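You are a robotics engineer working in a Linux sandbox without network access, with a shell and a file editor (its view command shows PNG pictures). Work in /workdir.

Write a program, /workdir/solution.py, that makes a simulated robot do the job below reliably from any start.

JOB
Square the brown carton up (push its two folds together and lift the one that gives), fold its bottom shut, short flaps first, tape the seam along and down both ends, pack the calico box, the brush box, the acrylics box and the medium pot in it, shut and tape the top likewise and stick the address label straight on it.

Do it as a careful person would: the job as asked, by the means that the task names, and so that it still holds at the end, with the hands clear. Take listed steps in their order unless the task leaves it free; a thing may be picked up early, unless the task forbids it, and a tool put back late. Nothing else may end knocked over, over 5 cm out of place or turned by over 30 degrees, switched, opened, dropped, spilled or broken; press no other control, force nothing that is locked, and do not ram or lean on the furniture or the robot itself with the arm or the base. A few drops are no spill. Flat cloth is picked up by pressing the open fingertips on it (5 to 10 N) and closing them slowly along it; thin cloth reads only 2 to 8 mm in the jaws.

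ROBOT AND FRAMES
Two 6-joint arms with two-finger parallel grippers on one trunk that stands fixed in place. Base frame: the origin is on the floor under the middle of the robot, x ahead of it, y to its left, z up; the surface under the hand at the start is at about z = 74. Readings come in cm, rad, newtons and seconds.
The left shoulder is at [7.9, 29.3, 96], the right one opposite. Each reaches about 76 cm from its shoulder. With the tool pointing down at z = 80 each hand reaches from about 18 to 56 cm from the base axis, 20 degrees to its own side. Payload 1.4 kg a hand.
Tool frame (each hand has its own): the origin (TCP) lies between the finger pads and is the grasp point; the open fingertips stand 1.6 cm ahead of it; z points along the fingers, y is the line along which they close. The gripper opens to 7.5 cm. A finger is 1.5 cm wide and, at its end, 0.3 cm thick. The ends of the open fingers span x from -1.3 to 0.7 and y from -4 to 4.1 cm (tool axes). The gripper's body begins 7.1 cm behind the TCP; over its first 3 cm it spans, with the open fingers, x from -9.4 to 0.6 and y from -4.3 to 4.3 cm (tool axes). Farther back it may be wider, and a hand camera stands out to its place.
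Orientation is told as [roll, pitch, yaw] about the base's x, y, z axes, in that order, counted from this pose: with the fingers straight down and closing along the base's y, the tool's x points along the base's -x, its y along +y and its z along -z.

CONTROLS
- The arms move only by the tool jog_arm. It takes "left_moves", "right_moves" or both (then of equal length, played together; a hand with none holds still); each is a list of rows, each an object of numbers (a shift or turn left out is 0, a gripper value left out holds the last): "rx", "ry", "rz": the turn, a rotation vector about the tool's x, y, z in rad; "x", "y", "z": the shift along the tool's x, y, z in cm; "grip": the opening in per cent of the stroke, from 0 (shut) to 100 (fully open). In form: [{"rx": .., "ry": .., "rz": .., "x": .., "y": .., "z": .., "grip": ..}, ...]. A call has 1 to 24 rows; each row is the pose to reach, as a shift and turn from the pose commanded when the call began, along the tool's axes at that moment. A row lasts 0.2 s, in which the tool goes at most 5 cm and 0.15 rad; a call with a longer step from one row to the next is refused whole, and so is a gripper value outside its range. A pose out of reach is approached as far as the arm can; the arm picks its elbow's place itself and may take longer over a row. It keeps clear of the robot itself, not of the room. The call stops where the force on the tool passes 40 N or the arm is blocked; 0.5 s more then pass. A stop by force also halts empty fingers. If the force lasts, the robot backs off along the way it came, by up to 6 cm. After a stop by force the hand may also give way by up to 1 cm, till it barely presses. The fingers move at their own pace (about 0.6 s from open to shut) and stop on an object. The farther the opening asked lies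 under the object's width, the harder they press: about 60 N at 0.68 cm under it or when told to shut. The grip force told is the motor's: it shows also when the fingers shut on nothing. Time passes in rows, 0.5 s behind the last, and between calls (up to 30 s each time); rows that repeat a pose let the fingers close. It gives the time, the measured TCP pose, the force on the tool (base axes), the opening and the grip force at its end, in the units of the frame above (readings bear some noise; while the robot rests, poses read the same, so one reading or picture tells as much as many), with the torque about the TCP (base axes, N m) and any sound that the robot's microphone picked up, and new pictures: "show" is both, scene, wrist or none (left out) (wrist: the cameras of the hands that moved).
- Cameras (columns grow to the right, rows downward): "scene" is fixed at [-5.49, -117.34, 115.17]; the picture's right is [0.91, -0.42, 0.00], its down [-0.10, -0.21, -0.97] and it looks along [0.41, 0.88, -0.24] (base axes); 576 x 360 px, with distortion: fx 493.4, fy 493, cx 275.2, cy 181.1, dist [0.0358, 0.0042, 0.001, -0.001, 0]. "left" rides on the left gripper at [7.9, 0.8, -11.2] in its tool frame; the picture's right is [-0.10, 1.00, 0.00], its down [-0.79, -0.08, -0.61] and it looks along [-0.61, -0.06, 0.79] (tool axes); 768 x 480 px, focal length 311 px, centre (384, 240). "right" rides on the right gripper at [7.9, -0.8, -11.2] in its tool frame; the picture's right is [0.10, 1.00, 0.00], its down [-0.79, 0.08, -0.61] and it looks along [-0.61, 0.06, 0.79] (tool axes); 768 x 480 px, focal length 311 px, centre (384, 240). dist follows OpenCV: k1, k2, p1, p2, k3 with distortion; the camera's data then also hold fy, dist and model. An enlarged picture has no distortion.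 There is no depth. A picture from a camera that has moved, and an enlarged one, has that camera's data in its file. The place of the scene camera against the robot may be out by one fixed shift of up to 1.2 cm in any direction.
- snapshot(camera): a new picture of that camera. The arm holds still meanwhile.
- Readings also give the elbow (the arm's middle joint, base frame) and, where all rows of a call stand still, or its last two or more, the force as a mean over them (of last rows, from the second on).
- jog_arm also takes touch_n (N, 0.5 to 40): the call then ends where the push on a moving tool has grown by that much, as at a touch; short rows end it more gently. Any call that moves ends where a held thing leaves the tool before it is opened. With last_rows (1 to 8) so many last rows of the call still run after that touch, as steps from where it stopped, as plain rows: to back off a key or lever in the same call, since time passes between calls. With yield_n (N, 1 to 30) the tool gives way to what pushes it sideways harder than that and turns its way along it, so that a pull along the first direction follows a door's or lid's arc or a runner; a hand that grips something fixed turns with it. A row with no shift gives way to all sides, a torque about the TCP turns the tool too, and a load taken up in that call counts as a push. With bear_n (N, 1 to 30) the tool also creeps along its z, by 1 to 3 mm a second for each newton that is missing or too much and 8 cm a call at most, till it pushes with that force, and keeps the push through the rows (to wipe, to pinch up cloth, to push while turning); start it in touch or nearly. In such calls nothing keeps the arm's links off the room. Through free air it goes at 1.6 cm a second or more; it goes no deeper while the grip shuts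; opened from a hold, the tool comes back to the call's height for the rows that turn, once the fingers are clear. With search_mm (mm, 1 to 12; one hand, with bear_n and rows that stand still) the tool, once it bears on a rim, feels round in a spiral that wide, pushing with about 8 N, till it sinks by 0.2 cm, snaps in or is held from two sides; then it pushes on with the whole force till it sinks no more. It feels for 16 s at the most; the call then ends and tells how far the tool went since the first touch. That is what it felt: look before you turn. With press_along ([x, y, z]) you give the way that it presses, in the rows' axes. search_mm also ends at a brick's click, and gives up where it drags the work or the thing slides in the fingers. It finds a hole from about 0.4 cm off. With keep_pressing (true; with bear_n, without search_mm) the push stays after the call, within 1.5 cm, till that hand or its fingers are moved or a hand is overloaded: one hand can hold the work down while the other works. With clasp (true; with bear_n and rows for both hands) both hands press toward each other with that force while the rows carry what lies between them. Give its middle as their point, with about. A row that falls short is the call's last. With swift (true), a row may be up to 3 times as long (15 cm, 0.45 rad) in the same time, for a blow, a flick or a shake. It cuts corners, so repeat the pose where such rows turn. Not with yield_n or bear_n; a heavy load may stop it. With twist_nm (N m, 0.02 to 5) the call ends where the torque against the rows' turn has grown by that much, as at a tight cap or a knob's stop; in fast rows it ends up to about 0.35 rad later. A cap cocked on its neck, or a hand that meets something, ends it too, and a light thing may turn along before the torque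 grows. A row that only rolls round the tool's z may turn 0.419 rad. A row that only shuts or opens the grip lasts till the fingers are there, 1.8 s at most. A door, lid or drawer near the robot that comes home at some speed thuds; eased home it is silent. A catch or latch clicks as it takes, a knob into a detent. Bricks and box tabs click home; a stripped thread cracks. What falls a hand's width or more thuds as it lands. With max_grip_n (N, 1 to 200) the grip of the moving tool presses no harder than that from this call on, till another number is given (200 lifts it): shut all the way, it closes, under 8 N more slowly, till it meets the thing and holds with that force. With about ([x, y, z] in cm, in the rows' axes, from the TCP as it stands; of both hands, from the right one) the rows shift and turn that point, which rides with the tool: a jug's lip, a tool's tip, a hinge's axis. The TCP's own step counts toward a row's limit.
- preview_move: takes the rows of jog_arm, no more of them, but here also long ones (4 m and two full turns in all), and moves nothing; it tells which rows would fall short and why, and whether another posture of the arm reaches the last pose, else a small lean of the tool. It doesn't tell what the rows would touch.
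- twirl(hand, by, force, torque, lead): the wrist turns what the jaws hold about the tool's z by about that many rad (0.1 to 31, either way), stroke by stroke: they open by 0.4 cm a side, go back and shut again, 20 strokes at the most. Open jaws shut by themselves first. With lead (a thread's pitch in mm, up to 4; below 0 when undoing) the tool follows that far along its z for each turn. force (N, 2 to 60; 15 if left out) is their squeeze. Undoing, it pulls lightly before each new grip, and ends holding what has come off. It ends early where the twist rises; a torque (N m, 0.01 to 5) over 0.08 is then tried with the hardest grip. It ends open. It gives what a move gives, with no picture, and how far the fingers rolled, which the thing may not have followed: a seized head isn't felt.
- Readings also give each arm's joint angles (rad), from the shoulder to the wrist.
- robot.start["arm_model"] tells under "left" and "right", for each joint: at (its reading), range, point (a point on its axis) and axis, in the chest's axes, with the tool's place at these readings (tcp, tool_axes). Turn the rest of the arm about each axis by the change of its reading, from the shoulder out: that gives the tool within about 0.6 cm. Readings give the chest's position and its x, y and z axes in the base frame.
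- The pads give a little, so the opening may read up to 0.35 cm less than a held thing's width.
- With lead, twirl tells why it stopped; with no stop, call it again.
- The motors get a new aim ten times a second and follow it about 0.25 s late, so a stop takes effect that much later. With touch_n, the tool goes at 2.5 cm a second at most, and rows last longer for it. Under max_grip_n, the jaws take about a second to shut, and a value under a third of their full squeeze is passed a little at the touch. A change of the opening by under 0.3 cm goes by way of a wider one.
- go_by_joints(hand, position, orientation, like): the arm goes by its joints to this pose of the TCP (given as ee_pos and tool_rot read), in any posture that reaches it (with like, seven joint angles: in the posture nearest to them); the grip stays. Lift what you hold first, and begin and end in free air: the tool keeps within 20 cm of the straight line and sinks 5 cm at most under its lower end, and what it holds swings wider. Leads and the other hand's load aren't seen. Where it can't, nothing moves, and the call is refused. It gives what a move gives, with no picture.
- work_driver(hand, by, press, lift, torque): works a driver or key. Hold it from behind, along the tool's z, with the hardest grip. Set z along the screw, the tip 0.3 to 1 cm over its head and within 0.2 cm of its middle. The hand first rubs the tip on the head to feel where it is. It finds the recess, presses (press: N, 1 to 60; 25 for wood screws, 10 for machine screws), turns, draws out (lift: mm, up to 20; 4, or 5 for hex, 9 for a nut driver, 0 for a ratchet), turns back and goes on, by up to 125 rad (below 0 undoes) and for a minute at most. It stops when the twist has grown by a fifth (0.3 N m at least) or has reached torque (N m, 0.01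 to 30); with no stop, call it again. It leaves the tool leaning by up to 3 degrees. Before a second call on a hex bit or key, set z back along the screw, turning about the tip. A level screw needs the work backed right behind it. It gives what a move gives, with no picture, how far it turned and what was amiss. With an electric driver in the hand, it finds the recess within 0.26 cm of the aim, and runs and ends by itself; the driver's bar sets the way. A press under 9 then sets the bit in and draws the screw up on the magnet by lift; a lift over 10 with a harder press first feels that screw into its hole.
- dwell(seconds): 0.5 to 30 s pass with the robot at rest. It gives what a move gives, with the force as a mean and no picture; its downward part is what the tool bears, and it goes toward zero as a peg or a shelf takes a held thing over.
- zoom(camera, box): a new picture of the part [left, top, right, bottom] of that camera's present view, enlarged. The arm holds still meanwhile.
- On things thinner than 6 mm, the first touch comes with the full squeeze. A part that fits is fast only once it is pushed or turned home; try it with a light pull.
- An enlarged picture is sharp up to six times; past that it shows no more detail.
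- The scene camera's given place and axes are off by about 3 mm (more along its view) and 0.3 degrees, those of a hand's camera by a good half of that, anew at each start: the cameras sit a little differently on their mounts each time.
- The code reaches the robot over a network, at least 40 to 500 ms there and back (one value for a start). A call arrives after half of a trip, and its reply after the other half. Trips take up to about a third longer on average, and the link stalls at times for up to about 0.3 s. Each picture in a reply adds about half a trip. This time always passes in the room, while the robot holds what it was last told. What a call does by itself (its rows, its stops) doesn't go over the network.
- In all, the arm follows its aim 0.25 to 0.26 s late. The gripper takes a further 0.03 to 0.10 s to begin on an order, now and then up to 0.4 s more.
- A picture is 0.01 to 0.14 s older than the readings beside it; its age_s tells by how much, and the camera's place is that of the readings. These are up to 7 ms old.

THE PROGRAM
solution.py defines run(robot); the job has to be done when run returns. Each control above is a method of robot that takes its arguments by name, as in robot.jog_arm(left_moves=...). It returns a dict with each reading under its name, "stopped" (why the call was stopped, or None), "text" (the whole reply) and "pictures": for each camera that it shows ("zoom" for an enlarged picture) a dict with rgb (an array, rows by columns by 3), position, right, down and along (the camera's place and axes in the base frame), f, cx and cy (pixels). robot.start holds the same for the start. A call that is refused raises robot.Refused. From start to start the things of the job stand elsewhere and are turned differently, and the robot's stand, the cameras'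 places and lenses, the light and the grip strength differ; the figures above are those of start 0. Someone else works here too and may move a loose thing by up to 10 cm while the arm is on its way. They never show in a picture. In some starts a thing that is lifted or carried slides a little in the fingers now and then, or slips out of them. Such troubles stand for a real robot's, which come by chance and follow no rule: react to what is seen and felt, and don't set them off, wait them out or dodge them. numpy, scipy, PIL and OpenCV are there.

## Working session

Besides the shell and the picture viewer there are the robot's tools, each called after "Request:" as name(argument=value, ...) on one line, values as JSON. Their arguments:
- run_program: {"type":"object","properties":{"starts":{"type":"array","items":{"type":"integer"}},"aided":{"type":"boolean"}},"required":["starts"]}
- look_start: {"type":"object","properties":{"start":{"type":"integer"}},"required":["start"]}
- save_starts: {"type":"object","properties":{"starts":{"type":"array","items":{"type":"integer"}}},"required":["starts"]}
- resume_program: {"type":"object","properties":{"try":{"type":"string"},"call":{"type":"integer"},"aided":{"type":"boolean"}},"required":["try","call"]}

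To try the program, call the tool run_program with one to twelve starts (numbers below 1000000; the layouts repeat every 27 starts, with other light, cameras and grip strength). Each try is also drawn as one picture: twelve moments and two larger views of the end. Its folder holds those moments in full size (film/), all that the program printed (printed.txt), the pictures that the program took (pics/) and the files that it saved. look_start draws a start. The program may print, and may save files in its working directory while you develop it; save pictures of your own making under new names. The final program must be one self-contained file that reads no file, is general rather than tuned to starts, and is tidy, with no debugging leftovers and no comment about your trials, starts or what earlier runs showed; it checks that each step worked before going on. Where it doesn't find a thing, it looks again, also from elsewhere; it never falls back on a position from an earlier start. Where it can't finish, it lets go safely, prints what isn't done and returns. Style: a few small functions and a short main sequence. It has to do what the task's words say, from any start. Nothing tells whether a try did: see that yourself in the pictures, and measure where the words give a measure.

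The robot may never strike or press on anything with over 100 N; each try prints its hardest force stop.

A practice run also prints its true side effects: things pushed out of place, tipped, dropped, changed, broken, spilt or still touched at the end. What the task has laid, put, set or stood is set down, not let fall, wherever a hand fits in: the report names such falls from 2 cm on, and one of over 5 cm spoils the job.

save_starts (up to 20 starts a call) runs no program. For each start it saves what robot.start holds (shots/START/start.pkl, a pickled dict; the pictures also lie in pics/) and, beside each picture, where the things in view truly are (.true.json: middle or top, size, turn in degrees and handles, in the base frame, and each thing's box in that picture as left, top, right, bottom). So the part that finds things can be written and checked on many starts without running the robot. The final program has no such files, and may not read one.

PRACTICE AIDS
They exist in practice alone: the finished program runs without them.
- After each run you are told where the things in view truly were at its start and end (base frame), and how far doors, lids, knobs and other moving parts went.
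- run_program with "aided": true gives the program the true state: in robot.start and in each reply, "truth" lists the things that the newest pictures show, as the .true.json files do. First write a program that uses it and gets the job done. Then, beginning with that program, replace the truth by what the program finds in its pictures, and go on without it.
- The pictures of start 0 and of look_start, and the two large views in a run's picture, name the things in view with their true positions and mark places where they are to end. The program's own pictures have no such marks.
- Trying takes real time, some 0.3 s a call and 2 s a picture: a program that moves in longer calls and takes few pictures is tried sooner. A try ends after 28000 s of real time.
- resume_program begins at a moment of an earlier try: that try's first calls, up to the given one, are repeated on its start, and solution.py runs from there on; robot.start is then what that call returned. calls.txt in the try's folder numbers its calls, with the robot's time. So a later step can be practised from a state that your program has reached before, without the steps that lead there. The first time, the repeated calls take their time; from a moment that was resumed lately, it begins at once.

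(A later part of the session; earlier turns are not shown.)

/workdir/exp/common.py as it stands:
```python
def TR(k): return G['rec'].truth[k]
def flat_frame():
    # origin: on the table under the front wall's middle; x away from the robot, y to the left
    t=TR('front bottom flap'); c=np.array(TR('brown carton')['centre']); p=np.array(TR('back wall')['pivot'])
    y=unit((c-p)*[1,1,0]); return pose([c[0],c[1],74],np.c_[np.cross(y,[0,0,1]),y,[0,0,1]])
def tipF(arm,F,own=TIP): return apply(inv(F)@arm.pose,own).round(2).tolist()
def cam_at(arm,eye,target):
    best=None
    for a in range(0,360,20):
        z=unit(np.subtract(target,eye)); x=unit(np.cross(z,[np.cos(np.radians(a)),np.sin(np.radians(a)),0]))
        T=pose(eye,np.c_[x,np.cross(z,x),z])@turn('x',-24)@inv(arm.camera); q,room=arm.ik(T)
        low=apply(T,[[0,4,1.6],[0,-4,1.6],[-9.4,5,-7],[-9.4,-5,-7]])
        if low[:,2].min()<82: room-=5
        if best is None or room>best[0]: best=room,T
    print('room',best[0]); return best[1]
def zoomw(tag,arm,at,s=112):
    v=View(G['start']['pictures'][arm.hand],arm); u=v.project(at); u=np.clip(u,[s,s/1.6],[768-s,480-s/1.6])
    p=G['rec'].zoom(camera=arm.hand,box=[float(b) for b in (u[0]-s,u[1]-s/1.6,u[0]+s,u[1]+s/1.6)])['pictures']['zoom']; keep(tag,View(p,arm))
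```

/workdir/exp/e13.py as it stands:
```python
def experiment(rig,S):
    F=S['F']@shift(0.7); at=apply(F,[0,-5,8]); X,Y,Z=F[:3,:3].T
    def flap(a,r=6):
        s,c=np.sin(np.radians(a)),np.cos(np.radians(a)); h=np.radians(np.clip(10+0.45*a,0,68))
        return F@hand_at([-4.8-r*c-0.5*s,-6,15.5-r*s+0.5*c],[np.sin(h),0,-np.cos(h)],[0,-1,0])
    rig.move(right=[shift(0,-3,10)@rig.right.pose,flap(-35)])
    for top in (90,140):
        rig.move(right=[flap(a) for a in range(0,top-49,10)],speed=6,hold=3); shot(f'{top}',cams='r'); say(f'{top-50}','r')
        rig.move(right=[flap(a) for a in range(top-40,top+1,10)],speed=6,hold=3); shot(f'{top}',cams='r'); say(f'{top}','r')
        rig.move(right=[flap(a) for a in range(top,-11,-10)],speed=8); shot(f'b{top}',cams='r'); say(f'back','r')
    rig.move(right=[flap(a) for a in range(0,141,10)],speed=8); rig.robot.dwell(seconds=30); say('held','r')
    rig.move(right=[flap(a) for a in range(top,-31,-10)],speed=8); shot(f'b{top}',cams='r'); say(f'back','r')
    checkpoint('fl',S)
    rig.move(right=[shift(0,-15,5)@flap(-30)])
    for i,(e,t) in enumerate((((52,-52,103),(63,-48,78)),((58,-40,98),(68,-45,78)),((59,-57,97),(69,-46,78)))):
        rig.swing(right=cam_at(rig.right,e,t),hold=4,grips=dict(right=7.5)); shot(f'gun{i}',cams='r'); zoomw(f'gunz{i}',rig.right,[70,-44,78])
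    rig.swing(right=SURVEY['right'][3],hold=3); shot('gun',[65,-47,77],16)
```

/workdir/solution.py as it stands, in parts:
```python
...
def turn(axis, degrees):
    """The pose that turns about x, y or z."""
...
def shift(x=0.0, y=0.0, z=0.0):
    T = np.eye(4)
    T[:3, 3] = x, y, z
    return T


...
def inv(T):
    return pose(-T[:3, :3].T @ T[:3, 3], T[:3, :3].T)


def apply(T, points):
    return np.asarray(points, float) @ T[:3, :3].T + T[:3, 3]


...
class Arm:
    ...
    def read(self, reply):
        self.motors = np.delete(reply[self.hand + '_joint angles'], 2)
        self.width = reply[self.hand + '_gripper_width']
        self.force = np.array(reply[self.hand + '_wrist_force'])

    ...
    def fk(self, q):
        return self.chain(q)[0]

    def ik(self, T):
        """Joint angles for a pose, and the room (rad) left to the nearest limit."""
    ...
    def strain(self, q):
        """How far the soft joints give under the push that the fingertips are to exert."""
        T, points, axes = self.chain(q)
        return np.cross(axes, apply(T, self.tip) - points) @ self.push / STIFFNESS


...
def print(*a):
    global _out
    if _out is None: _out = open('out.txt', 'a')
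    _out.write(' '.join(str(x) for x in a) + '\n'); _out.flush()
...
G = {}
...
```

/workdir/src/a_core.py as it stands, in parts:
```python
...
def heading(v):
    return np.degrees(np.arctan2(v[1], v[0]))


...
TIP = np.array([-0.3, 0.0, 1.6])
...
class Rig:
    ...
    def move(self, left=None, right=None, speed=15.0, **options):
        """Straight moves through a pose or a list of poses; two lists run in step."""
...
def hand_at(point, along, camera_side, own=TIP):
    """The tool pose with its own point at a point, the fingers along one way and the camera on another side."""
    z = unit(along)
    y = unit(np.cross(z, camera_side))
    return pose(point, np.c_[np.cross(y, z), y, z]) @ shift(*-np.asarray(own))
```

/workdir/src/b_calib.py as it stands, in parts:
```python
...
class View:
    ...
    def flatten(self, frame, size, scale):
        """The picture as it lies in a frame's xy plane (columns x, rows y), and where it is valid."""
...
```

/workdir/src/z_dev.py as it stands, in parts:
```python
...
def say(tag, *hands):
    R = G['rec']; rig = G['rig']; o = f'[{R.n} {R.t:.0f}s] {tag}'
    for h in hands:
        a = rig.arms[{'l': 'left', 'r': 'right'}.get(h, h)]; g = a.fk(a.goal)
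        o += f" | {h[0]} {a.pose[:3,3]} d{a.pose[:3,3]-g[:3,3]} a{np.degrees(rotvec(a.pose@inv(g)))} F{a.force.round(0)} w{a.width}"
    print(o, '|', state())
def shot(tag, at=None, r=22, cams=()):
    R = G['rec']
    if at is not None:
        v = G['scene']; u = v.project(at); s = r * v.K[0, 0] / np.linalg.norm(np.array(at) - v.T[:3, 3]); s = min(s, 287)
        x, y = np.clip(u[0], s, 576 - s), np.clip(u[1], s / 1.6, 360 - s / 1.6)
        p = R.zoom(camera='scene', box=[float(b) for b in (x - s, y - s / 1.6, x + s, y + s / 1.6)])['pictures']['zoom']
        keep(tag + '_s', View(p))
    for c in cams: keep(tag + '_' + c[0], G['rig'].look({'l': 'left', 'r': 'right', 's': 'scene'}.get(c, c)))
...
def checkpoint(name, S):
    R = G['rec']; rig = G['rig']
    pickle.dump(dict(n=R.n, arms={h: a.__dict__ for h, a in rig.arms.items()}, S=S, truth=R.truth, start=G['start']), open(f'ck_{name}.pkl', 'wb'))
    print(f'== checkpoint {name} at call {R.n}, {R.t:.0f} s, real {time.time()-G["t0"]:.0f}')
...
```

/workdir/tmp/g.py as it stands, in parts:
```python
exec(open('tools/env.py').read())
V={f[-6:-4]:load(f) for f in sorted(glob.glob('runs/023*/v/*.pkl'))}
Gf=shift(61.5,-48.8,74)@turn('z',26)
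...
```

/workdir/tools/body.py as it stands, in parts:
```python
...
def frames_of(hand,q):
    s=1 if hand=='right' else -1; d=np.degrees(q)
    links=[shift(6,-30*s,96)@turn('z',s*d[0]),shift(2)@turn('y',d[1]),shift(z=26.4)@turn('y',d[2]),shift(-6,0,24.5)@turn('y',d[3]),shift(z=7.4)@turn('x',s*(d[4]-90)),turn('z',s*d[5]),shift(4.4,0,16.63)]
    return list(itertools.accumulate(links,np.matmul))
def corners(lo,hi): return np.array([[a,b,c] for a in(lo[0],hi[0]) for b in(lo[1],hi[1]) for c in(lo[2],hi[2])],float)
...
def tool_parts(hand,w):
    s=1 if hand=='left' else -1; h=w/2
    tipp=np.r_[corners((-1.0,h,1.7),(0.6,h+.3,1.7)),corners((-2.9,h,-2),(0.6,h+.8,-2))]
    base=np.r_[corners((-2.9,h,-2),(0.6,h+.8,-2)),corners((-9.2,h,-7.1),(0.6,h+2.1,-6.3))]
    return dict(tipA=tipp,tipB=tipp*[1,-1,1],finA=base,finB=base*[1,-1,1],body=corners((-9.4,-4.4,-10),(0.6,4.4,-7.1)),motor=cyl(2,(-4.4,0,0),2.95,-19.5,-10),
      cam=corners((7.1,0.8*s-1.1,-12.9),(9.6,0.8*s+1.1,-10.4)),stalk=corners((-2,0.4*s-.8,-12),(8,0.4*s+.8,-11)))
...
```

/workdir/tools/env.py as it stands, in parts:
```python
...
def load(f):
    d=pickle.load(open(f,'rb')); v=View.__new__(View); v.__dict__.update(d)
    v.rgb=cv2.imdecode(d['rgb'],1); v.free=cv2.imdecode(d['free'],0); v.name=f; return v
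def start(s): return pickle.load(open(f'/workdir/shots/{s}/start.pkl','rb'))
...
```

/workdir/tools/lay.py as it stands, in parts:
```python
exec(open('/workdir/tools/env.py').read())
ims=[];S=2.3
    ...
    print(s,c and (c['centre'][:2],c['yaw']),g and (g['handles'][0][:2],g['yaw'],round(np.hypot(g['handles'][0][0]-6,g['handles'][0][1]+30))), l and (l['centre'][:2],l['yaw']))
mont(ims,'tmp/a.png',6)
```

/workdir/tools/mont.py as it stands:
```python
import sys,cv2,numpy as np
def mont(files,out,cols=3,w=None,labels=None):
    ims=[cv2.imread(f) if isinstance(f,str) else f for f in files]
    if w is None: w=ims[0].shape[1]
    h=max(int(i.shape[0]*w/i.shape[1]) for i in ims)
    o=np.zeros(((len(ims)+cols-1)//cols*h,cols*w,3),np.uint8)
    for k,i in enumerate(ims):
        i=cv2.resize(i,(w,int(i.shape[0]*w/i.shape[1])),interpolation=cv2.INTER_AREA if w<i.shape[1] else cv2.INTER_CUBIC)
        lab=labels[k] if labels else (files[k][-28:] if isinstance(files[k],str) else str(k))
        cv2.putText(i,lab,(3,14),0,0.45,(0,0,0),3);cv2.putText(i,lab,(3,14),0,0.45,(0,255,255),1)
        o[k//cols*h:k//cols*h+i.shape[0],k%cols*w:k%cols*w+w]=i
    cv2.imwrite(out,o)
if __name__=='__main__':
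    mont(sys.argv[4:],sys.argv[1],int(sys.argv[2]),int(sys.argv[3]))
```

```bash
cd /workdir
cat > tools/clash.py <<'E'
from scipy.spatial import ConvexHull
class Cvx:
    def __init__(s,P,step=1.2):
        P=np.array(P,float); h=ConvexHull(P); s.eq=np.unique(h.equations.round(4),axis=0); pts=[P[h.vertices]]
        E={}
        for f,e in zip(h.simplices,h.equations):
            for a,b in((0,1),(1,2),(0,2)): E.setdefault(tuple(sorted((f[a],f[b]))),[]).append(e)
        for (a,b),e in E.items():
            if len(e)==2 and abs(e[0][:3]@e[1][:3])>0.999: continue
            n=int(np.linalg.norm(P[a]-P[b])/step); pts.append(np.linspace(P[a],P[b],n+2)[1:-1])
        s.pts=np.concatenate(pts); s.c=P.mean(0); s.r=np.linalg.norm(P-s.c,axis=1).max(); s.P=P
def cdist(A,TA,B,TB,cut=4):
    D=inv(TB)@TA
    d=np.linalg.norm(apply(D,A.c)-B.c)-A.r-B.r
    if d>cut: return d
    return min((apply(D,A.pts)@B.eq[:,:3].T+B.eq[:,3]).max(1).min(),(apply(inv(D),B.pts)@A.eq[:,:3].T+A.eq[:,3]).max(1).min())
_c={}
LINKS=dict(upper=(1,corners((-3.2,-4,-3),(3.2,4,29.5))),fore=(2,corners((-8.6,-2.8,2),(-3.4,2.8,22))),elbow=(2,corners((-8.6,-4,-3),(3,4,6))),j4=(3,cyl(1,(0,0,0),3.1,-3.6,3.6)),j5=(3,cyl(0,(0,0,7.4),3.1,-9,-3)),br=(3,corners((-7,-3.5,-1),(0,3.5,5))))
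LINKS={k:(i,Cvx(p)) for k,(i,p) in LINKS.items()}
GUNP={k:Cvx(p) for k,p in dict(ghandle=corners((-15.35,-2.8,1),(-3.4,-.6,4.8)),groll=cyl(2,(3.7,1,0),5.3,0,5.8),groller=cyl(2,(14.15,-5.05,0),1.2,0.2,5.3),gplate=np.array([[x,y,z] for x,y in((-3.8,2.8),(-3.8,-2.4),(14,-5.4),(12.5,-2.3)) for z in(0,.3)])).items()}
def arm_bodies(arm,q,w,held=None):
    f=[shift(*arm.drift)@a for a in frames_of(arm.hand,q)]; key=(arm.hand,round(w,1))
    if key not in _c: _c[key]={k:Cvx(p) for k,p in tool_parts(arm.hand,w).items()}
    B={k:(c,f[i]) for k,(i,c) in LINKS.items()}; B.update({k:(c,f[6]) for k,c in _c[key].items()})
    if held is not None: B.update({k:(c,f[6]@held) for k,c in GUNP.items()})
    return B
TRUNK={'trunk':(Cvx(cyl(2,(0,0,0),6,60,135)),np.eye(4)),'beam':(Cvx(corners((-4,-36,80),(11,36,90))),np.eye(4))}
def nearest(A,B,skip=()):
    return min(((cdist(*a,*b),ka,kb) for ka,a in A.items() if ka not in skip for kb,b in B.items()),default=(99,'',''))
def lowest(A,skip=()): return min((apply(T,c.P)[:,2].min()-74,k,'table') for k,(c,T) in A.items() if k not in skip)
_W={}
def carton_bodies(K,up=(0,0),down=(0,0)):
    # K: centre of the walls, x along the length, z toward 'up' flaps; (short,long) angles
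    B={}
    for n,a,half,wid in(('far',0,11,7.25),('lft',90,7.25,11),('near',180,11,7.25),('rgt',270,7.25,11)):
        if wid not in _W: _W[wid]=Cvx(corners((-.35,-wid,-4.8),(0,wid,4.8))),Cvx(corners((-.35,-wid+.3,0),(0,wid-.3,7.3)))
        T=K@turn('z',a)@shift(half); B['w'+n]=(_W[wid][0],T)
        B['u'+n]=(_W[wid][1],T@shift(z=4.8)@turn('y',-up[wid>8])); B['d'+n]=(_W[wid][1],T@turn('x',180)@shift(z=4.8)@turn('y',-down[wid>8]))
    return B
def truth_bodies(T):
    return {k:(Cvx(corners(-np.array(t['size'])/2-1e-2,np.array(t['size'])/2)),shift(*t['centre'])@turn('z',t['yaw'])) for k,t in T.items() if k in('calico box','brush box','acrylics box','medium pot','label feeder','address label')}
E
cat > tools/dry.py <<'E'
# dry run of solution.py with an ideal robot (reach and clearance check)
import sys,pickle,os,numpy as np,re
os.makedirs('/workdir/tmp/dry',exist_ok=True);os.chdir('/workdir/tmp/dry');open('out.txt','w').close()
g={'__name__':'sol'};exec(compile(open('/workdir/solution.py').read(),'/workdir/solution.py','exec'),g)
c=dict(g)
for f in('body','clash'): exec(open(f'/workdir/tools/{f}.py').read(),c)
ck=pickle.load(open(g['RESUME'],'rb')); G=g['G']; G['dry']=True
things=c['truth_bodies'](ck['truth'])
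class Fake:
    class Refused(Exception): pass
    def __init__(s):
        s.start=dict(ck['start']);s.start.pop('truth',None);s.a={h:g['Arm'](h,s.start) for h in g['HANDS']};s.q={h:ck['arms'][h]['aim'] for h in s.a};s.w={h:ck['arms'][h]['width'] for h in s.a}
    def jog_arm(s,**k):
        r=dict(s.start,text='',stopped=None); Q={}
        for h,a in s.a.items():
            T=a.fk(s.q[h]);worst=9;A=G['rig'].arms[h];Q[h]=[]
            for m in k.get(h+'_moves',[]):
                s.q[h],room=a.ik(T@g['pose']([m['x'],m['y'],m['z']],g['matrix']([m['rx'],m['ry'],m['rz']])));s.w[h]=m.get('grip',s.w[h]/.075)*.075
                Q[h].append(s.q[h])
                if room<worst: worst,qq=room,s.q[h]
            if worst<0.03: r['text']+=f'limit {h} {qq.round(2).tolist()}\n'
            lag=A.lead*g['FRICTION']/(g['FRICTION']+g['PLAY'])+A.strain(A.goal)
            Q[h]=[q-lag+A.offset-A.bias for q in Q[h] or [s.q[h]]]
            r[h+'_joint angles']=list(np.insert(s.q[h]-lag-A.bias,2,0));r[h+'_gripper_width']=max(s.w[h],2.1 if h=='right' and G.get('held') is not None else 0)
        env=dict(things); env.update(c['carton_bodies'](*G['carton']) if G.get('carton') else {}); W={}
        n=max(map(len,Q.values()))
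        for i in sorted(set(list(range(1,n,2))+[n-1])):
            B={h:c['arm_bodies'](G['rig'].arms[h],Q[h][min(i,len(Q[h])-1)],r[h+'_gripper_width'],G.get('held') if h=='right' else None) for h in Q}
            D={'LR':(c['nearest'](B['left'],B['right']),3)}
            for h in B:
                D[h[0]+'E']=c['nearest'](B[h],env,('tipA','tipB','groller')),0.8; D[h[0]+'T']=c['lowest'](B[h],('tipA','tipB')),1.0; D[h[0]+'K']=c['nearest'](B[h],c['TRUNK'],('upper',)),3
                D[h[0]+'G']=c['nearest']({k:B[h][k] for k in('tipA','tipB')},things),0.8
            for key,(d,lim) in D.items():
                if d[0]<lim and (key not in W or d<W[key]): W[key]=d
        for key,d in W.items(): r['text']+=f'{key} {d[0]:.1f} {d[1]}-{d[2]}\n'
        return r
    def snapshot(s,camera): return dict(pictures=ck['start']['pictures'])
    def zoom(s,camera,box): return dict(pictures={'zoom':ck['start']['pictures']['scene']})
    def dwell(s,seconds): return s.jog_arm()
g['keep']=lambda *a:None
g['run'](Fake())
L=open('out.txt').read().split('\n')
for i,l in enumerate(L):
    if not l.startswith(('[','==')) or '!!' in L[i-1]: print(l[:200 if not l.startswith('[') else 24])
E
python3 - <<'E'
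import pickle
ck=pickle.load(open('/workdir/runs/021_start22/ck_sq.pkl','rb'))
for k,t in ck['truth'].items():
    if 'wall' in k or 'flap' in k or 'carton' in k or 'inside' in k: print(k,{a:b for a,b in t.items() if a in('centre','pivot','now','yaw','top','size','handles')})
E
cat exp/e13.py | head -12
```

```text
brown carton {'centre': [48.7, -11.8, 74.2], 'size': [22.0, 9.6, 0.4], 'yaw': -75.0}
inside {'top': [44.7, -12.9, 81.8], 'size': [20.8, 13.8], 'yaw': -75.0}
left bottom flap {'centre': [37.8, -2.8, 81.9], 'handles': [[34.9, -3.4, 84.2]], 'pivot': [41.5, -1.8, 81.9], 'now': 0.4}
front bottom flap {'centre': [40.4, -14.0, 74.2], 'handles': [[36.6, -11.3, 74.2]], 'pivot': [44.1, -13.0, 74.2], 'now': -0.0}
left wall {'centre': [45.8, -0.6, 81.9], 'pivot': [45.8, -0.5, 89.4], 'now': 92.6}
back bottom flap {'centre': [40.2, -13.3, 89.5], 'handles': [[38.2, -17.5, 89.4]], 'pivot': [43.9, -12.3, 89.5], 'now': 1.0}
left top flap {'centre': [53.8, 1.5, 81.9], 'handles': [[56.7, 2.2, 81.9]], 'pivot': [50.1, 0.5, 81.9], 'now': -0.0}
right bottom flap {'centre': [43.5, -24.3, 81.8], 'handles': [[40.6, -25.1, 79.4]], 'pivot': [47.2, -23.4, 81.8], 'now': 1.5}
back wall {'centre': [48.6, -11.1, 89.5], 'pivot': [51.4, -21.7, 89.3], 'now': 87.4}
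front top flap {'centre': [56.9, -10.0, 74.2], 'handles': [[59.8, -9.3, 74.2]], 'pivot': [53.2, -10.9, 74.2], 'now': 0.3}
right wall {'centre': [51.5, -22.3, 81.9], 'pivot': [51.5, -22.4, 74.3], 'now': 92.6}
back top flap {'centre': [54.4, 0.7, 85.1], 'handles': [[57.3, 1.4, 85.1]], 'pivot': [50.7, -0.3, 85.1], 'now': 0.0}
right top flap {'centre': [59.5, -20.2, 81.9], 'handles': [[62.4, -19.4, 81.9]], 'pivot': [55.8, -21.1, 81.8], 'now': -0.0}
def experiment(rig,S):
    F=S['F']@shift(0.7); at=apply(F,[0,-5,8]); X,Y,Z=F[:3,:3].T
    def flap(a,r=6):
        s,c=np.sin(np.radians(a)),np.cos(np.radians(a)); h=np.radians(np.clip(10+0.45*a,0,68))
        return F@hand_at([-4.8-r*c-0.5*s,-6,15.5-r*s+0.5*c],[np.sin(h),0,-np.cos(h)],[0,-1,0])
    rig.move(right=[shift(0,-3,10)@rig.right.pose,flap(-35)])
    for top in (90,140):
        rig.move(right=[flap(a) for a in range(0,top-49,10)],speed=6,hold=3); shot(f'{top}',cams='r'); say(f'{top-50}','r')
        rig.move(right=[flap(a) for a in range(top-40,top+1,10)],speed=6,hold=3); shot(f'{top}',cams='r'); say(f'{top}','r')
        rig.move(right=[flap(a) for a in range(top,-11,-10)],speed=8); shot(f'b{top}',cams='r'); say(f'back','r')
    rig.move(right=[flap(a) for a in range(0,141,10)],speed=8); rig.robot.dwell(seconds=30); say('held','r')
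    rig.move(right=[flap(a) for a in range(top,-31,-10)],speed=8); shot(f'b{top}',cams='r'); say(f'back','r')
```

```bash
cd /workdir && sed -i "s/(('far',0,11,7.25),('lft',90,7.25,11),('near',180,11,7.25),('rgt',270,7.25,11))/(('far',0,11.35,7.5),('lft',90,7.85,11),('near',180,11.35,7.5),('rgt',270,7.85,11))/" tools/clash.py && cat > tools/top.py <<'E'
exec(open('/workdir/tools/env.py').read())
def top(V,S=5.,z=74):
    fr=shift(100,55,z)@turn('z',-90)@turn('x',180); st=[]
    for v in V:
        im,ok=v.flatten(fr,(145,95),S); im=im.astype(np.float16); im[ok==0]=np.nan; st.append(im)
    st=np.sort(np.array(st),axis=0);n=(~np.isnan(st)).sum(0);im=np.nan_to_num(np.take_along_axis(st,(n//2)[None].clip(0,len(st)-1),0)[0]).astype(np.uint8)[:,:,::-1].copy()
    P=lambda x,y:(int((55-y)*S),int((100-x)*S))
    for x in range(10,101,10): cv2.line(im,P(x,55),P(x,-90),(90,90,90),1);cv2.putText(im,str(x),P(x,55),0,.4,(0,255,255))
    for y in range(-90,51,10): cv2.line(im,P(5,y),P(100,y),(90,90,90),1);cv2.putText(im,str(y),P(6,y),0,.4,(0,255,255))
    return im
if __name__=='__main__':
    mont([top([v for v in map(load,sorted(glob.glob(d+'/v/*.pkl'))) if v.hand]) for d in sys.argv[1:]],'tmp/a.png',2)
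E
python3 tools/top.py runs/007_start22 runs/007_start2
```

```text
(no output)
```

View /workdir/tmp/a.png

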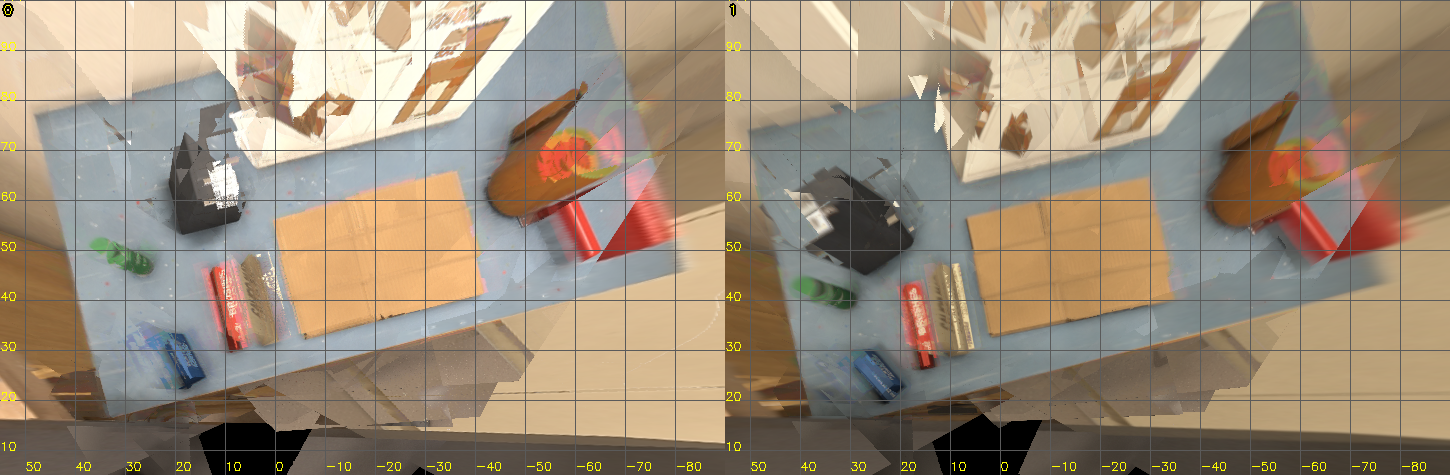

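```bash
cd /workdir && cat >> exp/common.py <<'E'
def spit(c,psi): return shift(*c)@turn('z',psi)@turn('y',90)   # z along the axis, x down
def truthK(end='bottom'):
    T=G['rec'].truth; R=G['rec']
    p={k:np.array(T[f'{k} {end} flap']['pivot']) for k in('left','right','front','back')}; print('fresh',[k for k in p if f'{k} {end} flap' in R.fresh],p)
    c=(p['front']+p['back'])/2; return shift(*c)@turn('z',heading(p['right']-p['left']))
E
cat > exp/e15.py <<'E'
def experiment(rig,S):
    F=S['F']; L,R=rig.left,rig.right; at=[46,-14,88]
    c0,p0,c1,p1=np.array([48.65,-11.45,81.85]),-75,np.array([45.5,-16,86.3]),-45
    def K(c,psi,r): G['carton']=(shift(*c)@turn('z',psi)@turn('x',45+r),)
    def left(c,psi,r,d=0): return spit(c,psi)@shift(z=-11.35-d)@turn('z',r)@turn('y',30)@shift(*-TIP)
    def right(c,psi,d=0): return shift(*c)@turn('z',psi)@hand_at([11.35+d,0,0],[-0.52,0.65,-0.55],[0,-1,-1])
    K(c0,p0,45)
    L.push=np.zeros(3)
    rig.move([shift(-4,0,6)@L.pose,shift(-6,16,10)@L.pose,shift(z=6)@left(c0,p0,45,4)],[shift(0,-3,2)@R.pose,right(c0,p0,4),right(c0,p0,3)]); say('around')
    rig.move(left(c0,p0,45,1.5),right(c0,p0,1.5),grips=dict(left=7.5,right=0),hold=3); say('pre','l','r')
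    rig.move(left(c0,p0,45,0),right(c0,p0,0),speed=3)
    def go(c,psi,r,n=1,f=6,**k):
        A=turn('z',psi)[:3,0]; L.push,R.push=f*A,-f*A; K(c,psi,r)
        c_,p_,r_=S.get('last',(c,psi,r)); S['last']=c,psi,r; s=np.linspace(0,1,n+1)[1:]; G['carton']=None if n>1 else G['carton']
        return rig.move([left(c_+(c-c_)*t,p_+(psi-p_)*t,r_+(r-r_)*t) for t in s],[right(c_+(c-c_)*t,p_+(psi-p_)*t) for t in s],speed=8,**k)
    go(c0,p0,45,f=3); go(c0,p0,45); shot('clasp',at,30); say('clasp','l','r')
    up=lambda c:np.r_[c[:2],90.5]
    go(up(c0),p0,45); shot('up',at,30); say('up','l','r')
    go(up(c1),p1,-45,n=9); shot('turned',at,30); say('turned','l','r')
    go(c1,p1,-45); shot('down',at,30); say('down','l','r')
    go(c1,p1,-45,f=0)
    while rig.move(left(c1,p1,-45,3),right(c1,p1,3),speed=5): pass
    rig.move(shift(z=14)@left(c1,p1,0,8),shift(z=6)@right(c1,p1,4)); shot('off',at,30,cams='ls'); say('off','l','r'); print(truthK())
    checkpoint('stand',S)
E
./mk exp/e15.py runs/021_start22/ck_sq.pkl
```

```text
04:10:30
   [59] !! rE 0.5 body-ufar
   [60] !! rE 0.5 body-ufar
   [61] !! rE 0.5 body-ufar
[62 0s] clasp | l [44.9 
   [63] !! rE 0.5 body-ufar
[64 0s] up | l [44.9  1.
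   [67] !! rE 0.8 body-ufar
[68 0s] down | l [36.3 -
   [69] !! rE 0.8 body-ufar
Traceback (most recent call last):
  File "/workdir/solution.py", line 525, in run
    experiment(rig, S)
    ~~~~~~~~~~^^^^^^^^
  File "/workdir/solution.py", line 575, in experiment
    rig.move(shift(z=14)@left(c1,p1,0,8),shift(z=6)@right(c1,p1,4)); shot('off',at,30,cams='ls'); say('off','l','r'); print(truthK())
    ~~~~~~~~^^^^^^^^^^^^^^^^^^^^^^^^^^^^^^^^^^^^^^^^^^^^^^^^^^^^^^^
  File "/workdir/solution.py", line 231, in move
    raise Unfinished(f'the {hand} hand cannot reach {way[k][:3, 3].round()}')
sol.Unfinished: the right hand cannot reach [ 56. -28.  93.]

end 70 calls 0 s real 0 cpu 1
```

```bash
cd /workdir && python3 - <<'E'
s=open('exp/e15.py').read()
s=s.replace("hand_at([11.35+d,0,0],[-0.52,0.65,-0.55],[0,-1,-1])","hand_at([11.35+d,0,0],[-0.42,0.75,-0.5],[0,-0.5,-0.75],TIP+[0,4.05,0])").replace("right=0)","right=7.5)")
open('exp/e15.py','w').write(s)
E
./mk exp/e15.py runs/021_start22/ck_sq.pkl
```

```text
04:10:40
   [63] !! rE 0.8 finA-wfar
[64 0s] up | l [44.9  1.
fresh [] {'left': array([41.5, -1.8, 81.9]), 'right': array([ 47.2, -23.4,  81.8]), 'front': array([ 44.1, -13. ,  74.2]), 'back': array([ 43.9, -12.3,  89.5])}
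 [ -1.    0.3   0.  -12.7]
 [  0.    0.    1.   81.8]
 [  0.    0.    0.    1. ]]
end 74 calls 0 s real 1 cpu 1
```

Request:
resume_program(try="021_start22", call=56, aided=true)

```text
start 22: the program ran to its end; ended at 139 s after 18 calls; force stops 0; side effects: none; picture: runs/024_start22/film.png
truly, at the start (base frame, cm): brown carton middle [47.9, -12.0, 74.2], turned -74.0 degrees; calico box middle [40.2, 4.0, 75.8], turned 16.0 degrees; brown carton inside top [43.8, -13.2, 81.8], turned -74.0 degrees; brush box middle [38.2, 10.7, 75.0], turned 16.0 degrees; acrylics box middle [27.9, 18.3, 75.7], turned -150.0 degrees; medium pot middle [46.8, 27.6, 75.9], turned 43.0 degrees; address label middle [56.1, 14.8, 81.5], turned -74.0 degrees; brown carton left bottom flap middle [39.0, -10.9, 74.8], turned to 0.0 degrees (shut 90.0, open 0.0); brown carton front bottom flap middle [39.6, -14.4, 74.2], turned to 0.0 degrees (shut 90.0, open 0.0); brown carton left wall middle [46.9, -8.7, 74.8], turned to 2.0 degrees (shut 90.0, open 0.0); brown carton back bottom flap middle [43.7, -28.8, 75.1], turned to 0.0 degrees (shut 90.0, open 0.0); label feeder middle [59.8, 15.8, 77.7], turned -74.0 degrees; brown carton left top flap middle [54.8, -6.4, 74.8], turned to 0.0 degrees (shut 90.0, open 0.0); brown carton right bottom flap middle [45.1, -32.1, 74.4], turned to -0.0 degrees (shut 90.0, open 0.0); brown carton back wall middle [52.0, -26.4, 75.1], turned to 178.0 degrees (shut 90.0, open 0.0); brown carton front top flap middle [56.2, -9.7, 74.2], turned to 0.0 degrees (shut 90.0, open 0.0)
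truly, at the end (base frame, cm): brown carton middle [39.6, -21.2, 86.4], turned -41.0 degrees; brown carton right bottom flap middle [53.6, -23.2, 94.6], turned to 1.4 degrees (shut 90.0, open 0.0); brown carton right wall middle [53.7, -23.3, 86.4], turned to 83.3 degrees (shut 90.0, open 0.0); brown carton left bottom flap middle [36.8, -8.7, 94.6], turned to 0.3 degrees (shut 90.0, open 0.0); brown carton right top flap middle [53.7, -23.3, 78.2], turned to -0.0 degrees (shut 90.0, open 0.0); brown carton left wall middle [36.8, -8.7, 86.4], turned to 83.3 degrees (shut 90.0, open 0.0); brown carton back bottom flap middle [50.9, -10.8, 95.0], turned to 0.9 degrees (shut 90.0, open 0.0); brown carton back wall middle [50.9, -10.8, 86.4], turned to 96.7 degrees (shut 90.0, open 0.0); brown carton front bottom flap middle [39.6, -21.2, 95.0], turned to 0.0 degrees (shut 90.0, open 0.0); red tape gun middle [62.5, -49.0, 76.9], turned 26.0 degrees; brown carton back top flap middle [50.9, -10.8, 77.8], turned to 1.0 degrees (shut 90.0, open 0.0); brown carton front top flap middle [39.6, -21.2, 77.8], turned to -0.3 degrees (shut 90.0, open 0.0); carton leaflet middle [82.1, -12.1, 87.3], turned -74.0 degrees; label feeder middle [59.8, 15.8, 77.7], turned -74.0 degrees
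truly, parts that move: brown carton left bottom flap turns from 90 (shut) to 0 (open) degrees: 0 at the start, -1.1 to 0.4 on the way, 0.3 at the end; brown carton front bottom flap turns from 90 (shut) to 0 (open) degrees: 0 at the start, 0 to 0 on the way, 0 at the end; brown carton left wall turns from 90 (shut) to 0 (open) degrees: 2 at the start, 2 to 135 on the way, 83.3 at the end; brown carton back bottom flap turns from 90 (shut) to 0 (open) degrees: 0 at the start, 0 to 1 on the way, 0.9 at the end; brown carton left top flap turns from 90 (shut) to 0 (open) degrees: 0 at the start, 0 to 0 on the way, -0 at the end; brown carton right bottom flap turns from 90 (shut) to 0 (open) degrees: -0 at the start, -0 to 2.4 on the way, 1.4 at the end; brown carton back wall turns from 90 (shut) to 0 (open) degrees: 178 at the start, 45 to 178 on the way, 96.7 at the end; brown carton front top flap turns from 90 (shut) to 0 (open) degrees: 0 at the start, -0.3 to 0.2 on the way, -0.3 at the end
```

```bash
cd /workdir && ./show 3 500
```

```text
04:11:54
## runs/024_start22
[57 119s] around | C[48.4, -10.9, 74.2] y-79 t0 W 93 87 93 B l-1 r1 f0 b1 T l-0 r-0 f0 b0
[58 121s] pre | l [44.6  2.2 82. ] d[ 0.  -0.2 -0.2] a[-0.1  0.5  0.3] F[-1.  1.  2.] w7.46 | r [ 52.9 -28.   81. ] d[-0.3  0.1 -0.5] a[-0.3  0.7 -0.3] F[ 2. -1. -1.] w7.42 | C[48.4, -10.9, 74.2] y-79 t0 W 93 87 93 B l-1 r1 f0 b1 T l-0 r-0 f0 b0
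[62 124s] clasp | l [44.9  0.8 82. ] d[-0.  -0.1 -0.2] a[-0.   0.7  0.9] F[-3.  6.  2.] w7.46 | r [ 52.8 -26.7  81.2] d[ 0.  -0.1 -0.3] a[-1.  -0.6 -0.8] F[ 2. -5. -1.] w7.39 | C[48.7, -12.2, 74.2] y-78 t0 W 94 86 94 B l-1 r1 f0 b1 T l-0 r-0 f0 b0
[64 127s] up | l [44.8  1.  90.5] d[-0.1  0.1 -0.4] a[0.4 1.  0.8] F[-2.  5. -2.] w7.46 | r [ 52.6 -26.5  89.7] d[-0.2  0.1 -0.4] a[-0.7  1.  -0.7] F[ 0. -5. -1.] w7.39 | C[48.4, -12.0, 82.6] y-78 t1 W 93 87 93 B l-1 r1 f0 b1 T l-0 r-0 f0 b0
[66 131s] turned | l [36.2 -6.7 90.4] d[-0.4 -0.1 -0.5] a[ 0.6  0.4 -1.2] F[-3.  4.  1.] w7.46 | r [ 56.3 -26.8  89.8] d[-0.4  0.2 -0.3] a[-0.4  0.4  1. ] F[ 0. -3. -1.] w7.39 | C[39.7, -21.5, 89.4] y-44 t91 W 89 91 89 B l0 r1 f0 b1 T l-0 r-0 f0 b0
[68 133s] down | l [36.  -7.1 87.4] d[-0.7 -0.5  0.8] a[-1.4  0.4 -1.8] F[-6.  5.  4.] w7.46 | r [ 56.9 -26.3  86.8] d[0.3 0.7 0.9] a[ 1.9 -2.9  1.6] F[ 4. -7.  5.] w7.39 | C[39.6, -21.2, 86.4] y-41 t90 W 84 96 84 B l0 r1 f0 b1 T l-0 r-0 f-0 b1
[74 138s] off | l [ 30.6  -1.5 101.4] d[-0.1 -0.2  0.6] a[-0.9 -0.4 -0.2] F[-0.  1. -2.] w7.46 | r [ 60.6 -29.8  92.5] d[1.1 0.1 0.6] a[ 0.8 -4.1  0.2] F[-3.  2.  0.] w7.42 | C[39.6, -21.2, 86.4] y-41 t90 W 83 97 83 B l0 r1 f0 b1 T l-0? r-0 f-0 b1
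fresh ['left', 'right', 'front', 'back'] {'left': array([36.8, -8.7, 90.8]), 'right': array([ 53.7, -23.3,  90.8]), 'front': array([ 39.6, -21.2,  91.2]), 'back': array([ 50.9, -10.8,  91.2])}
[[  0.8   0.7   0.   45.2]
 [ -0.7   0.8   0.  -16. ]
 [  0.    0.    1.   91.2]
 [  0.    0.    0.    1. ]]
== checkpoint stand at call 74, 138 s, real 22
end 74 calls 138 s real 22 cpu 1
```

View /workdir/tmp/a.png

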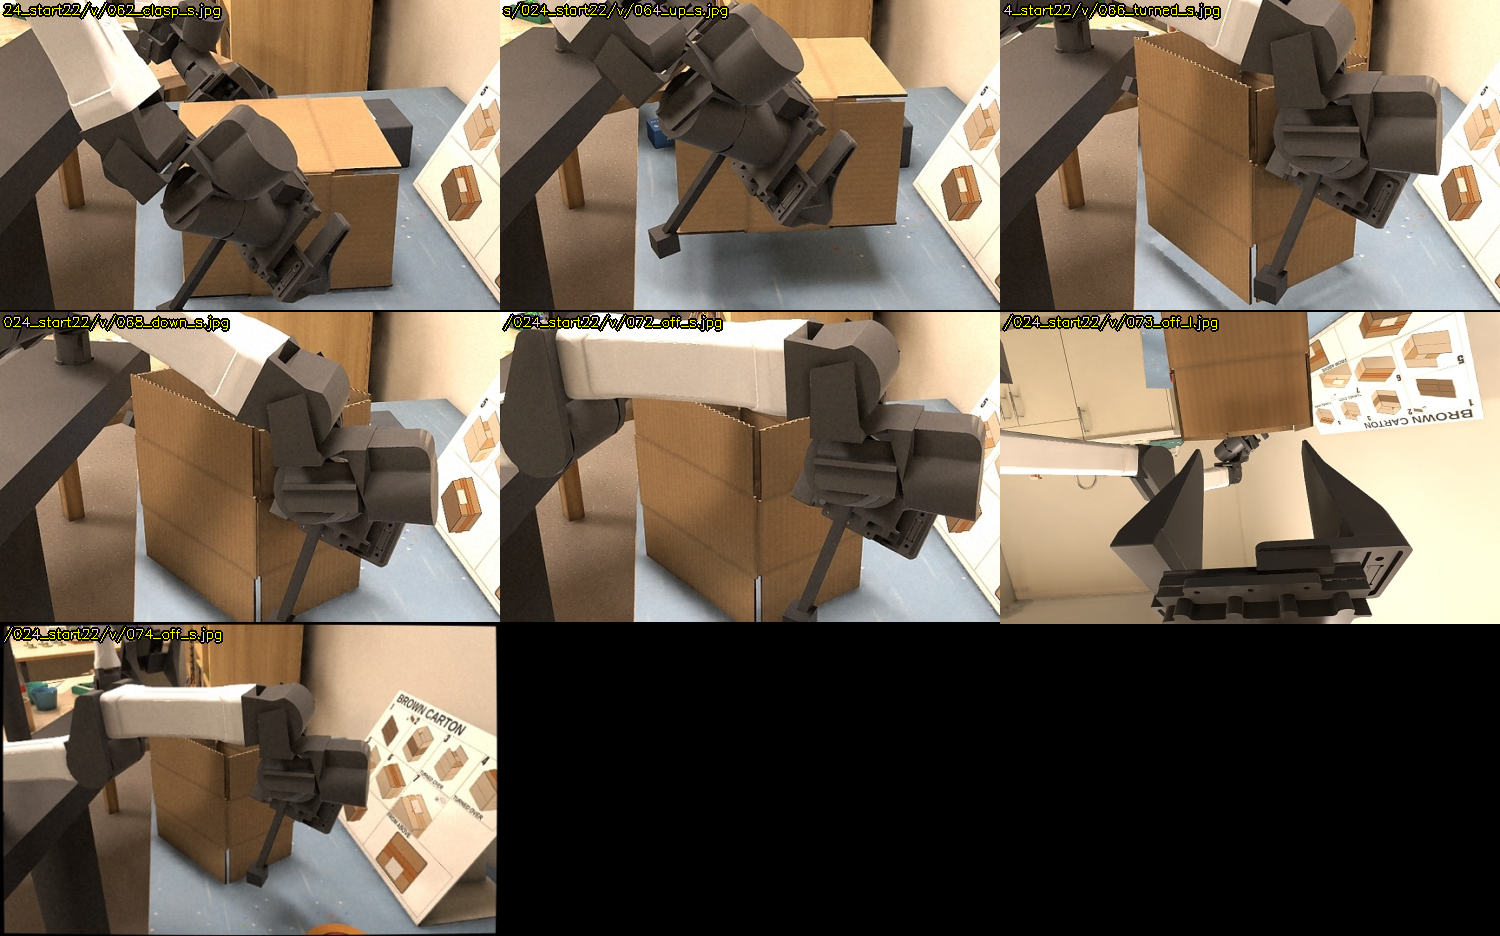

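```bash
cd /workdir
cat > exp/e16.py <<'E'
def experiment(rig,S):
    C=S['C']=shift(45.2,-16,74)@turn('z',-41); L,R=rig.left,rig.right; at=[46,-14,92]
    def K(s,l=0): G['carton']=(C@shift(z=12.3),(s,l))
    def P(a,r=6,o=0.4):
        s,c=np.sin(np.radians(a)),np.cos(np.radians(a)); return np.array([11-r*s+o*c,0,16.8+r*c+o*s])
    pit=lambda p:(np.cos(np.radians(p)),-np.sin(np.radians(p)))
    def left(a,r=6):
        c,s=pit(np.interp(a,[80,130],[45,58])); return C@hand_at(P(a,r,1.0)*[-1,1,1],[c,0,s],[-1,0,0])
    def right(a,r=6):
        c,s=pit(np.interp(a,[0,90,130],[40,60,75])); return C@hand_at(P(a,r,0.7),[0,c,s],[0,-1,0])
    K(0)
    rig.move([left(-20),left(-20)],[shift(z=4)@right(-30),right(-20)],grips=dict(left=0,right=0),hold=3); say('pre','l','r')
    a0=-20
    for top in(30,60,90,110):
        K(top); rig.move([left(a) for a in range(a0+10,top+1,10)],[right(a) for a in range(a0+10,top+1,10)],speed=6,hold=3); a0=top
        shot(f'{top}',at,30,cams='r' if top>80 else ''); say(f'{top}','l','r')
        if top==90: checkpoint('90',S)
    rig.move([left(a) for a in (90,60,30)],[right(a) for a in (90,60,30)]); shot('b',cams='r'); say('back')
    for top in(130,160):
        K(top); rig.move([left(a) for a in range(60,top+1,10)],speed=6,hold=3); shot(f'{top}',cams='r'); say(f'{top}','l')
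        rig.move([left(a) for a in range(top,29,-10)]);shot('b',cams='r'); say('back')
E
./mk exp/e16.py runs/024_start22/ck_stand.pkl
```

```text
04:12:20
   [83] !! LR 2.5 body-body
[85 0s] 110 | l [ 40.6 -
   [86] !! rE 0.7 body-urgt
[87 0s] back | C[39.6, -
   [92] !! lE -0.7 finA-unear
[93 0s] 160 | l [ 38.2 -
   [94] !! lE -0.2 finA-wnear
[95 0s] back | C[39.6, -
end 95 calls 0 s real 1 cpu 1
```

Request:
resume_program(try="024_start22", call=74, aided=true)

```text
start 22: the program ran to its end; ended at 166 s after 21 calls; force stops 0; side effects: none; picture: runs/025_start22/film.png
truly, at the start (base frame, cm): brown carton middle [47.9, -12.0, 74.2], turned -74.0 degrees; calico box middle [40.2, 4.0, 75.8], turned 16.0 degrees; brown carton inside top [43.8, -13.2, 81.8], turned -74.0 degrees; brush box middle [38.2, 10.7, 75.0], turned 16.0 degrees; acrylics box middle [27.9, 18.3, 75.7], turned -150.0 degrees; medium pot middle [46.8, 27.6, 75.9], turned 43.0 degrees; address label middle [56.1, 14.8, 81.5], turned -74.0 degrees; brown carton left bottom flap middle [39.0, -10.9, 74.8], turned to 0.0 degrees (shut 90.0, open 0.0); brown carton front bottom flap middle [39.6, -14.4, 74.2], turned to 0.0 degrees (shut 90.0, open 0.0); brown carton left wall middle [46.9, -8.7, 74.8], turned to 2.0 degrees (shut 90.0, open 0.0); brown carton back bottom flap middle [43.7, -28.8, 75.1], turned to 0.0 degrees (shut 90.0, open 0.0); label feeder middle [59.8, 15.8, 77.7], turned -74.0 degrees; brown carton left top flap middle [54.8, -6.4, 74.8], turned to 0.0 degrees (shut 90.0, open 0.0); brown carton right bottom flap middle [45.1, -32.1, 74.4], turned to -0.0 degrees (shut 90.0, open 0.0); brown carton back wall middle [52.0, -26.4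, 75.1], turned to 178.0 degrees (shut 90.0, open 0.0); brown carton front top flap middle [56.2, -9.7, 74.2], turned to 0.0 degrees (shut 90.0, open 0.0)
truly, at the end (base frame, cm): brown carton middle [36.0, -18.9, 86.4], turned -43.0 degrees; address label middle [56.1, 14.8, 81.5], turned -74.0 degrees; brown carton left bottom flap middle [35.8, -8.4, 92.0], turned to 71.9 degrees (shut 90.0, open 0.0); brown carton right bottom flap middle [47.6, -19.0, 93.3], turned to 49.7 degrees (shut 90.0, open 0.0); brown carton front bottom flap middle [35.9, -18.9, 95.0], turned to -1.4 degrees (shut 90.0, open 0.0); brown carton back bottom flap middle [47.0, -8.0, 95.0], turned to -1.4 degrees (shut 90.0, open 0.0); brown carton left wall middle [33.3, -5.8, 86.4], turned to 87.4 degrees (shut 90.0, open 0.0); brown carton right wall middle [49.7, -21.1, 86.4], turned to 87.4 degrees (shut 90.0, open 0.0); brown carton back wall middle [46.9, -8.1, 86.4], turned to 92.6 degrees (shut 90.0, open 0.0); brown carton right top flap middle [49.7, -21.1, 78.2], turned to 0.0 degrees (shut 90.0, open 0.0); brown carton front top flap middle [36.0, -18.8, 77.8], turned to 0.6 degrees (shut 90.0, open 0.0); brown carton back top flap middle [46.9, -8.1, 77.8], turned to 0.6 degrees (shut 90.0, open 0.0); red tape gun middle [62.5, -49.0, 76.9], turned 26.0 degrees; carton leaflet middle [82.1, -12.1, 87.3], turned -74.0 degrees; label feeder middle [59.8, 15.8, 77.7], turned -74.0 degrees
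truly, parts that move: brown carton left bottom flap turns from 90 (shut) to 0 (open) degrees: 0 at the start, -1.1 to 130.3 on the way, 71.9 at the end; brown carton front bottom flap turns from 90 (shut) to 0 (open) degrees: 0 at the start, -3.9 to 0 on the way, -1.4 at the end; brown carton left wall turns from 90 (shut) to 0 (open) degrees: 2 at the start, 2 to 135 on the way, 87.4 at the end; brown carton back bottom flap turns from 90 (shut) to 0 (open) degrees: 0 at the start, -1.5 to 1 on the way, -1.4 at the end; brown carton left top flap turns from 90 (shut) to 0 (open) degrees: 0 at the start, 0 to 0 on the way, -0 at the end; brown carton right bottom flap turns from 90 (shut) to 0 (open) degrees: -0 at the start, -0 to 94.9 on the way, 49.7 at the end; brown carton back wall turns from 90 (shut) to 0 (open) degrees: 178 at the start, 45 to 178 on the way, 92.6 at the end; brown carton front top flap turns from 90 (shut) to 0 (open) degrees: 0 at the start, -0.3 to 0.6 on the way, 0.6 at the end
```

```bash
cd /workdir && ./show 4 384
```

```text
04:14:02
## runs/025_start22
[75 141s] pre | l [33.4 -5.9 96.6] d[-0.2  0.1 -0.4] a[0.5 0.7 0.3] F[-2.  2. -1.] w0.0 | r [ 54.7 -26.   96.8] d[ 0.1  0.  -0.2] a[-0.6 -0.3 -0.3] F[ 2. -1.  0.] w0.0 | C[39.6, -21.2, 86.4] y-41 t90 W 83 97 83 B l0 r1 f0 b1 T l-0? r-0 f-0 b1
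[77 143s] 30 | l [36.9 -8.6 97.4] d[-0.6  0.7 -0.1] a[ 1.3  1.2 -0.7] F[-4.  4.  2.] w0.0 | r [ 52.3 -23.8  98. ] d[ 1.5 -1.2  0.7] a[-2.4 -4.4 -1.5] F[ 4. -2.  1.] w0.0 | C[39.5, -21.4, 86.4] y-41 t90 W 83 97 83 B l15 r12 f0 b1 T l-0? r-0 f0 b1
[79 145s] 60 | l [ 38.6 -10.6  96.1] d[-0.8  0.3  0.5] a[ 0.8  1.3 -1.1] F[-5.  5.  3.] w0.0 | r [ 51.6 -22.6  97.4] d[ 2.5 -1.7  1.9] a[-2.9 -7.5 -2.1] F[ 4. -4.  4.] w0.0 | C[39.6, -21.3, 86.4] y-41 t90 W 83 97 83 B l44 r25 f-4 b-1 T l-0? r-0 f-0 b2
[82 147s] 90 | l [ 40.3 -11.9  94. ] d[-0.2 -0.   1.2] a[-0.3 -0.9 -1.7] F[-4.  4.  3.] w0.0 | r [ 50.3 -20.9  93.8] d[ 2.  -0.9  1.1] a[-1.4 -5.5 -0.8] F[ 0. -2.  2.] w0.0 | C[40.4, -22.1, 86.4] y-41 t90 W 87 93 87 B l76 r75 f-2 b-2 T l-0? r-0 f0 b2
== checkpoint 90 at call 82, 147 s, real 10
[85 149s] 110 | l [ 41.1 -12.3  92.4] d[ 0.6 -0.4  1.6] a[-2.2 -1.5 -0.5] F[-1.  2.  2.] w0.0 | r [ 50.2 -20.7  92.1] d[ 1.7 -0.6  1.4] a[-1.  -5.  -0.7] F[-1. -1.  2.] w0.0 | C[40.5, -22.2, 86.4] y-41 t90 W 88 92 88 B l97 r95 f-2 b-2 T l-0? r-0 f0 b2
[87 152s] back | C[39.9, -22.1, 86.4] y-42 t90 W 89 91 89 B l51 r50 f-2 b-2 T l-0? r-0 f0 b1
[89 155s] 130 | l [ 41.6 -12.8  91.4] d[ 1.6 -1.3  2.5] a[-4.9 -3.7  1.2] F[-1.  2.  3.] w0.0 | C[41.0, -23.3, 86.4] y-42 t90 W 87 93 87 B l109 r50 f-1 b-1 T l-0? r-0 f0 b1
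[91 158s] back | C[40.9, -23.3, 86.4] y-42 t90 W 87 93 87 B l59 r50 f-1 b-1 T l-0? r-0 f0 b1
[93 162s] 160 | l [ 38.8 -10.9  87.2] d[ 0.5 -0.9  0.4] a[-2.4 -1.2  0.4] F[ 2. -1.  1.] w0.0 | C[36.5, -19.7, 86.4] y-43 t90 W 87 93 87 B l130 r50 f-1 b-1 T l-0? r0 f0 b1
[95 166s] back | C[36.0, -18.9, 86.4] y-43 t90 W 87 93 87 B l72 r50 f-1 b-1 T l-0? r0 f1 b1
end 95 calls 166 s real 28 cpu 1
```

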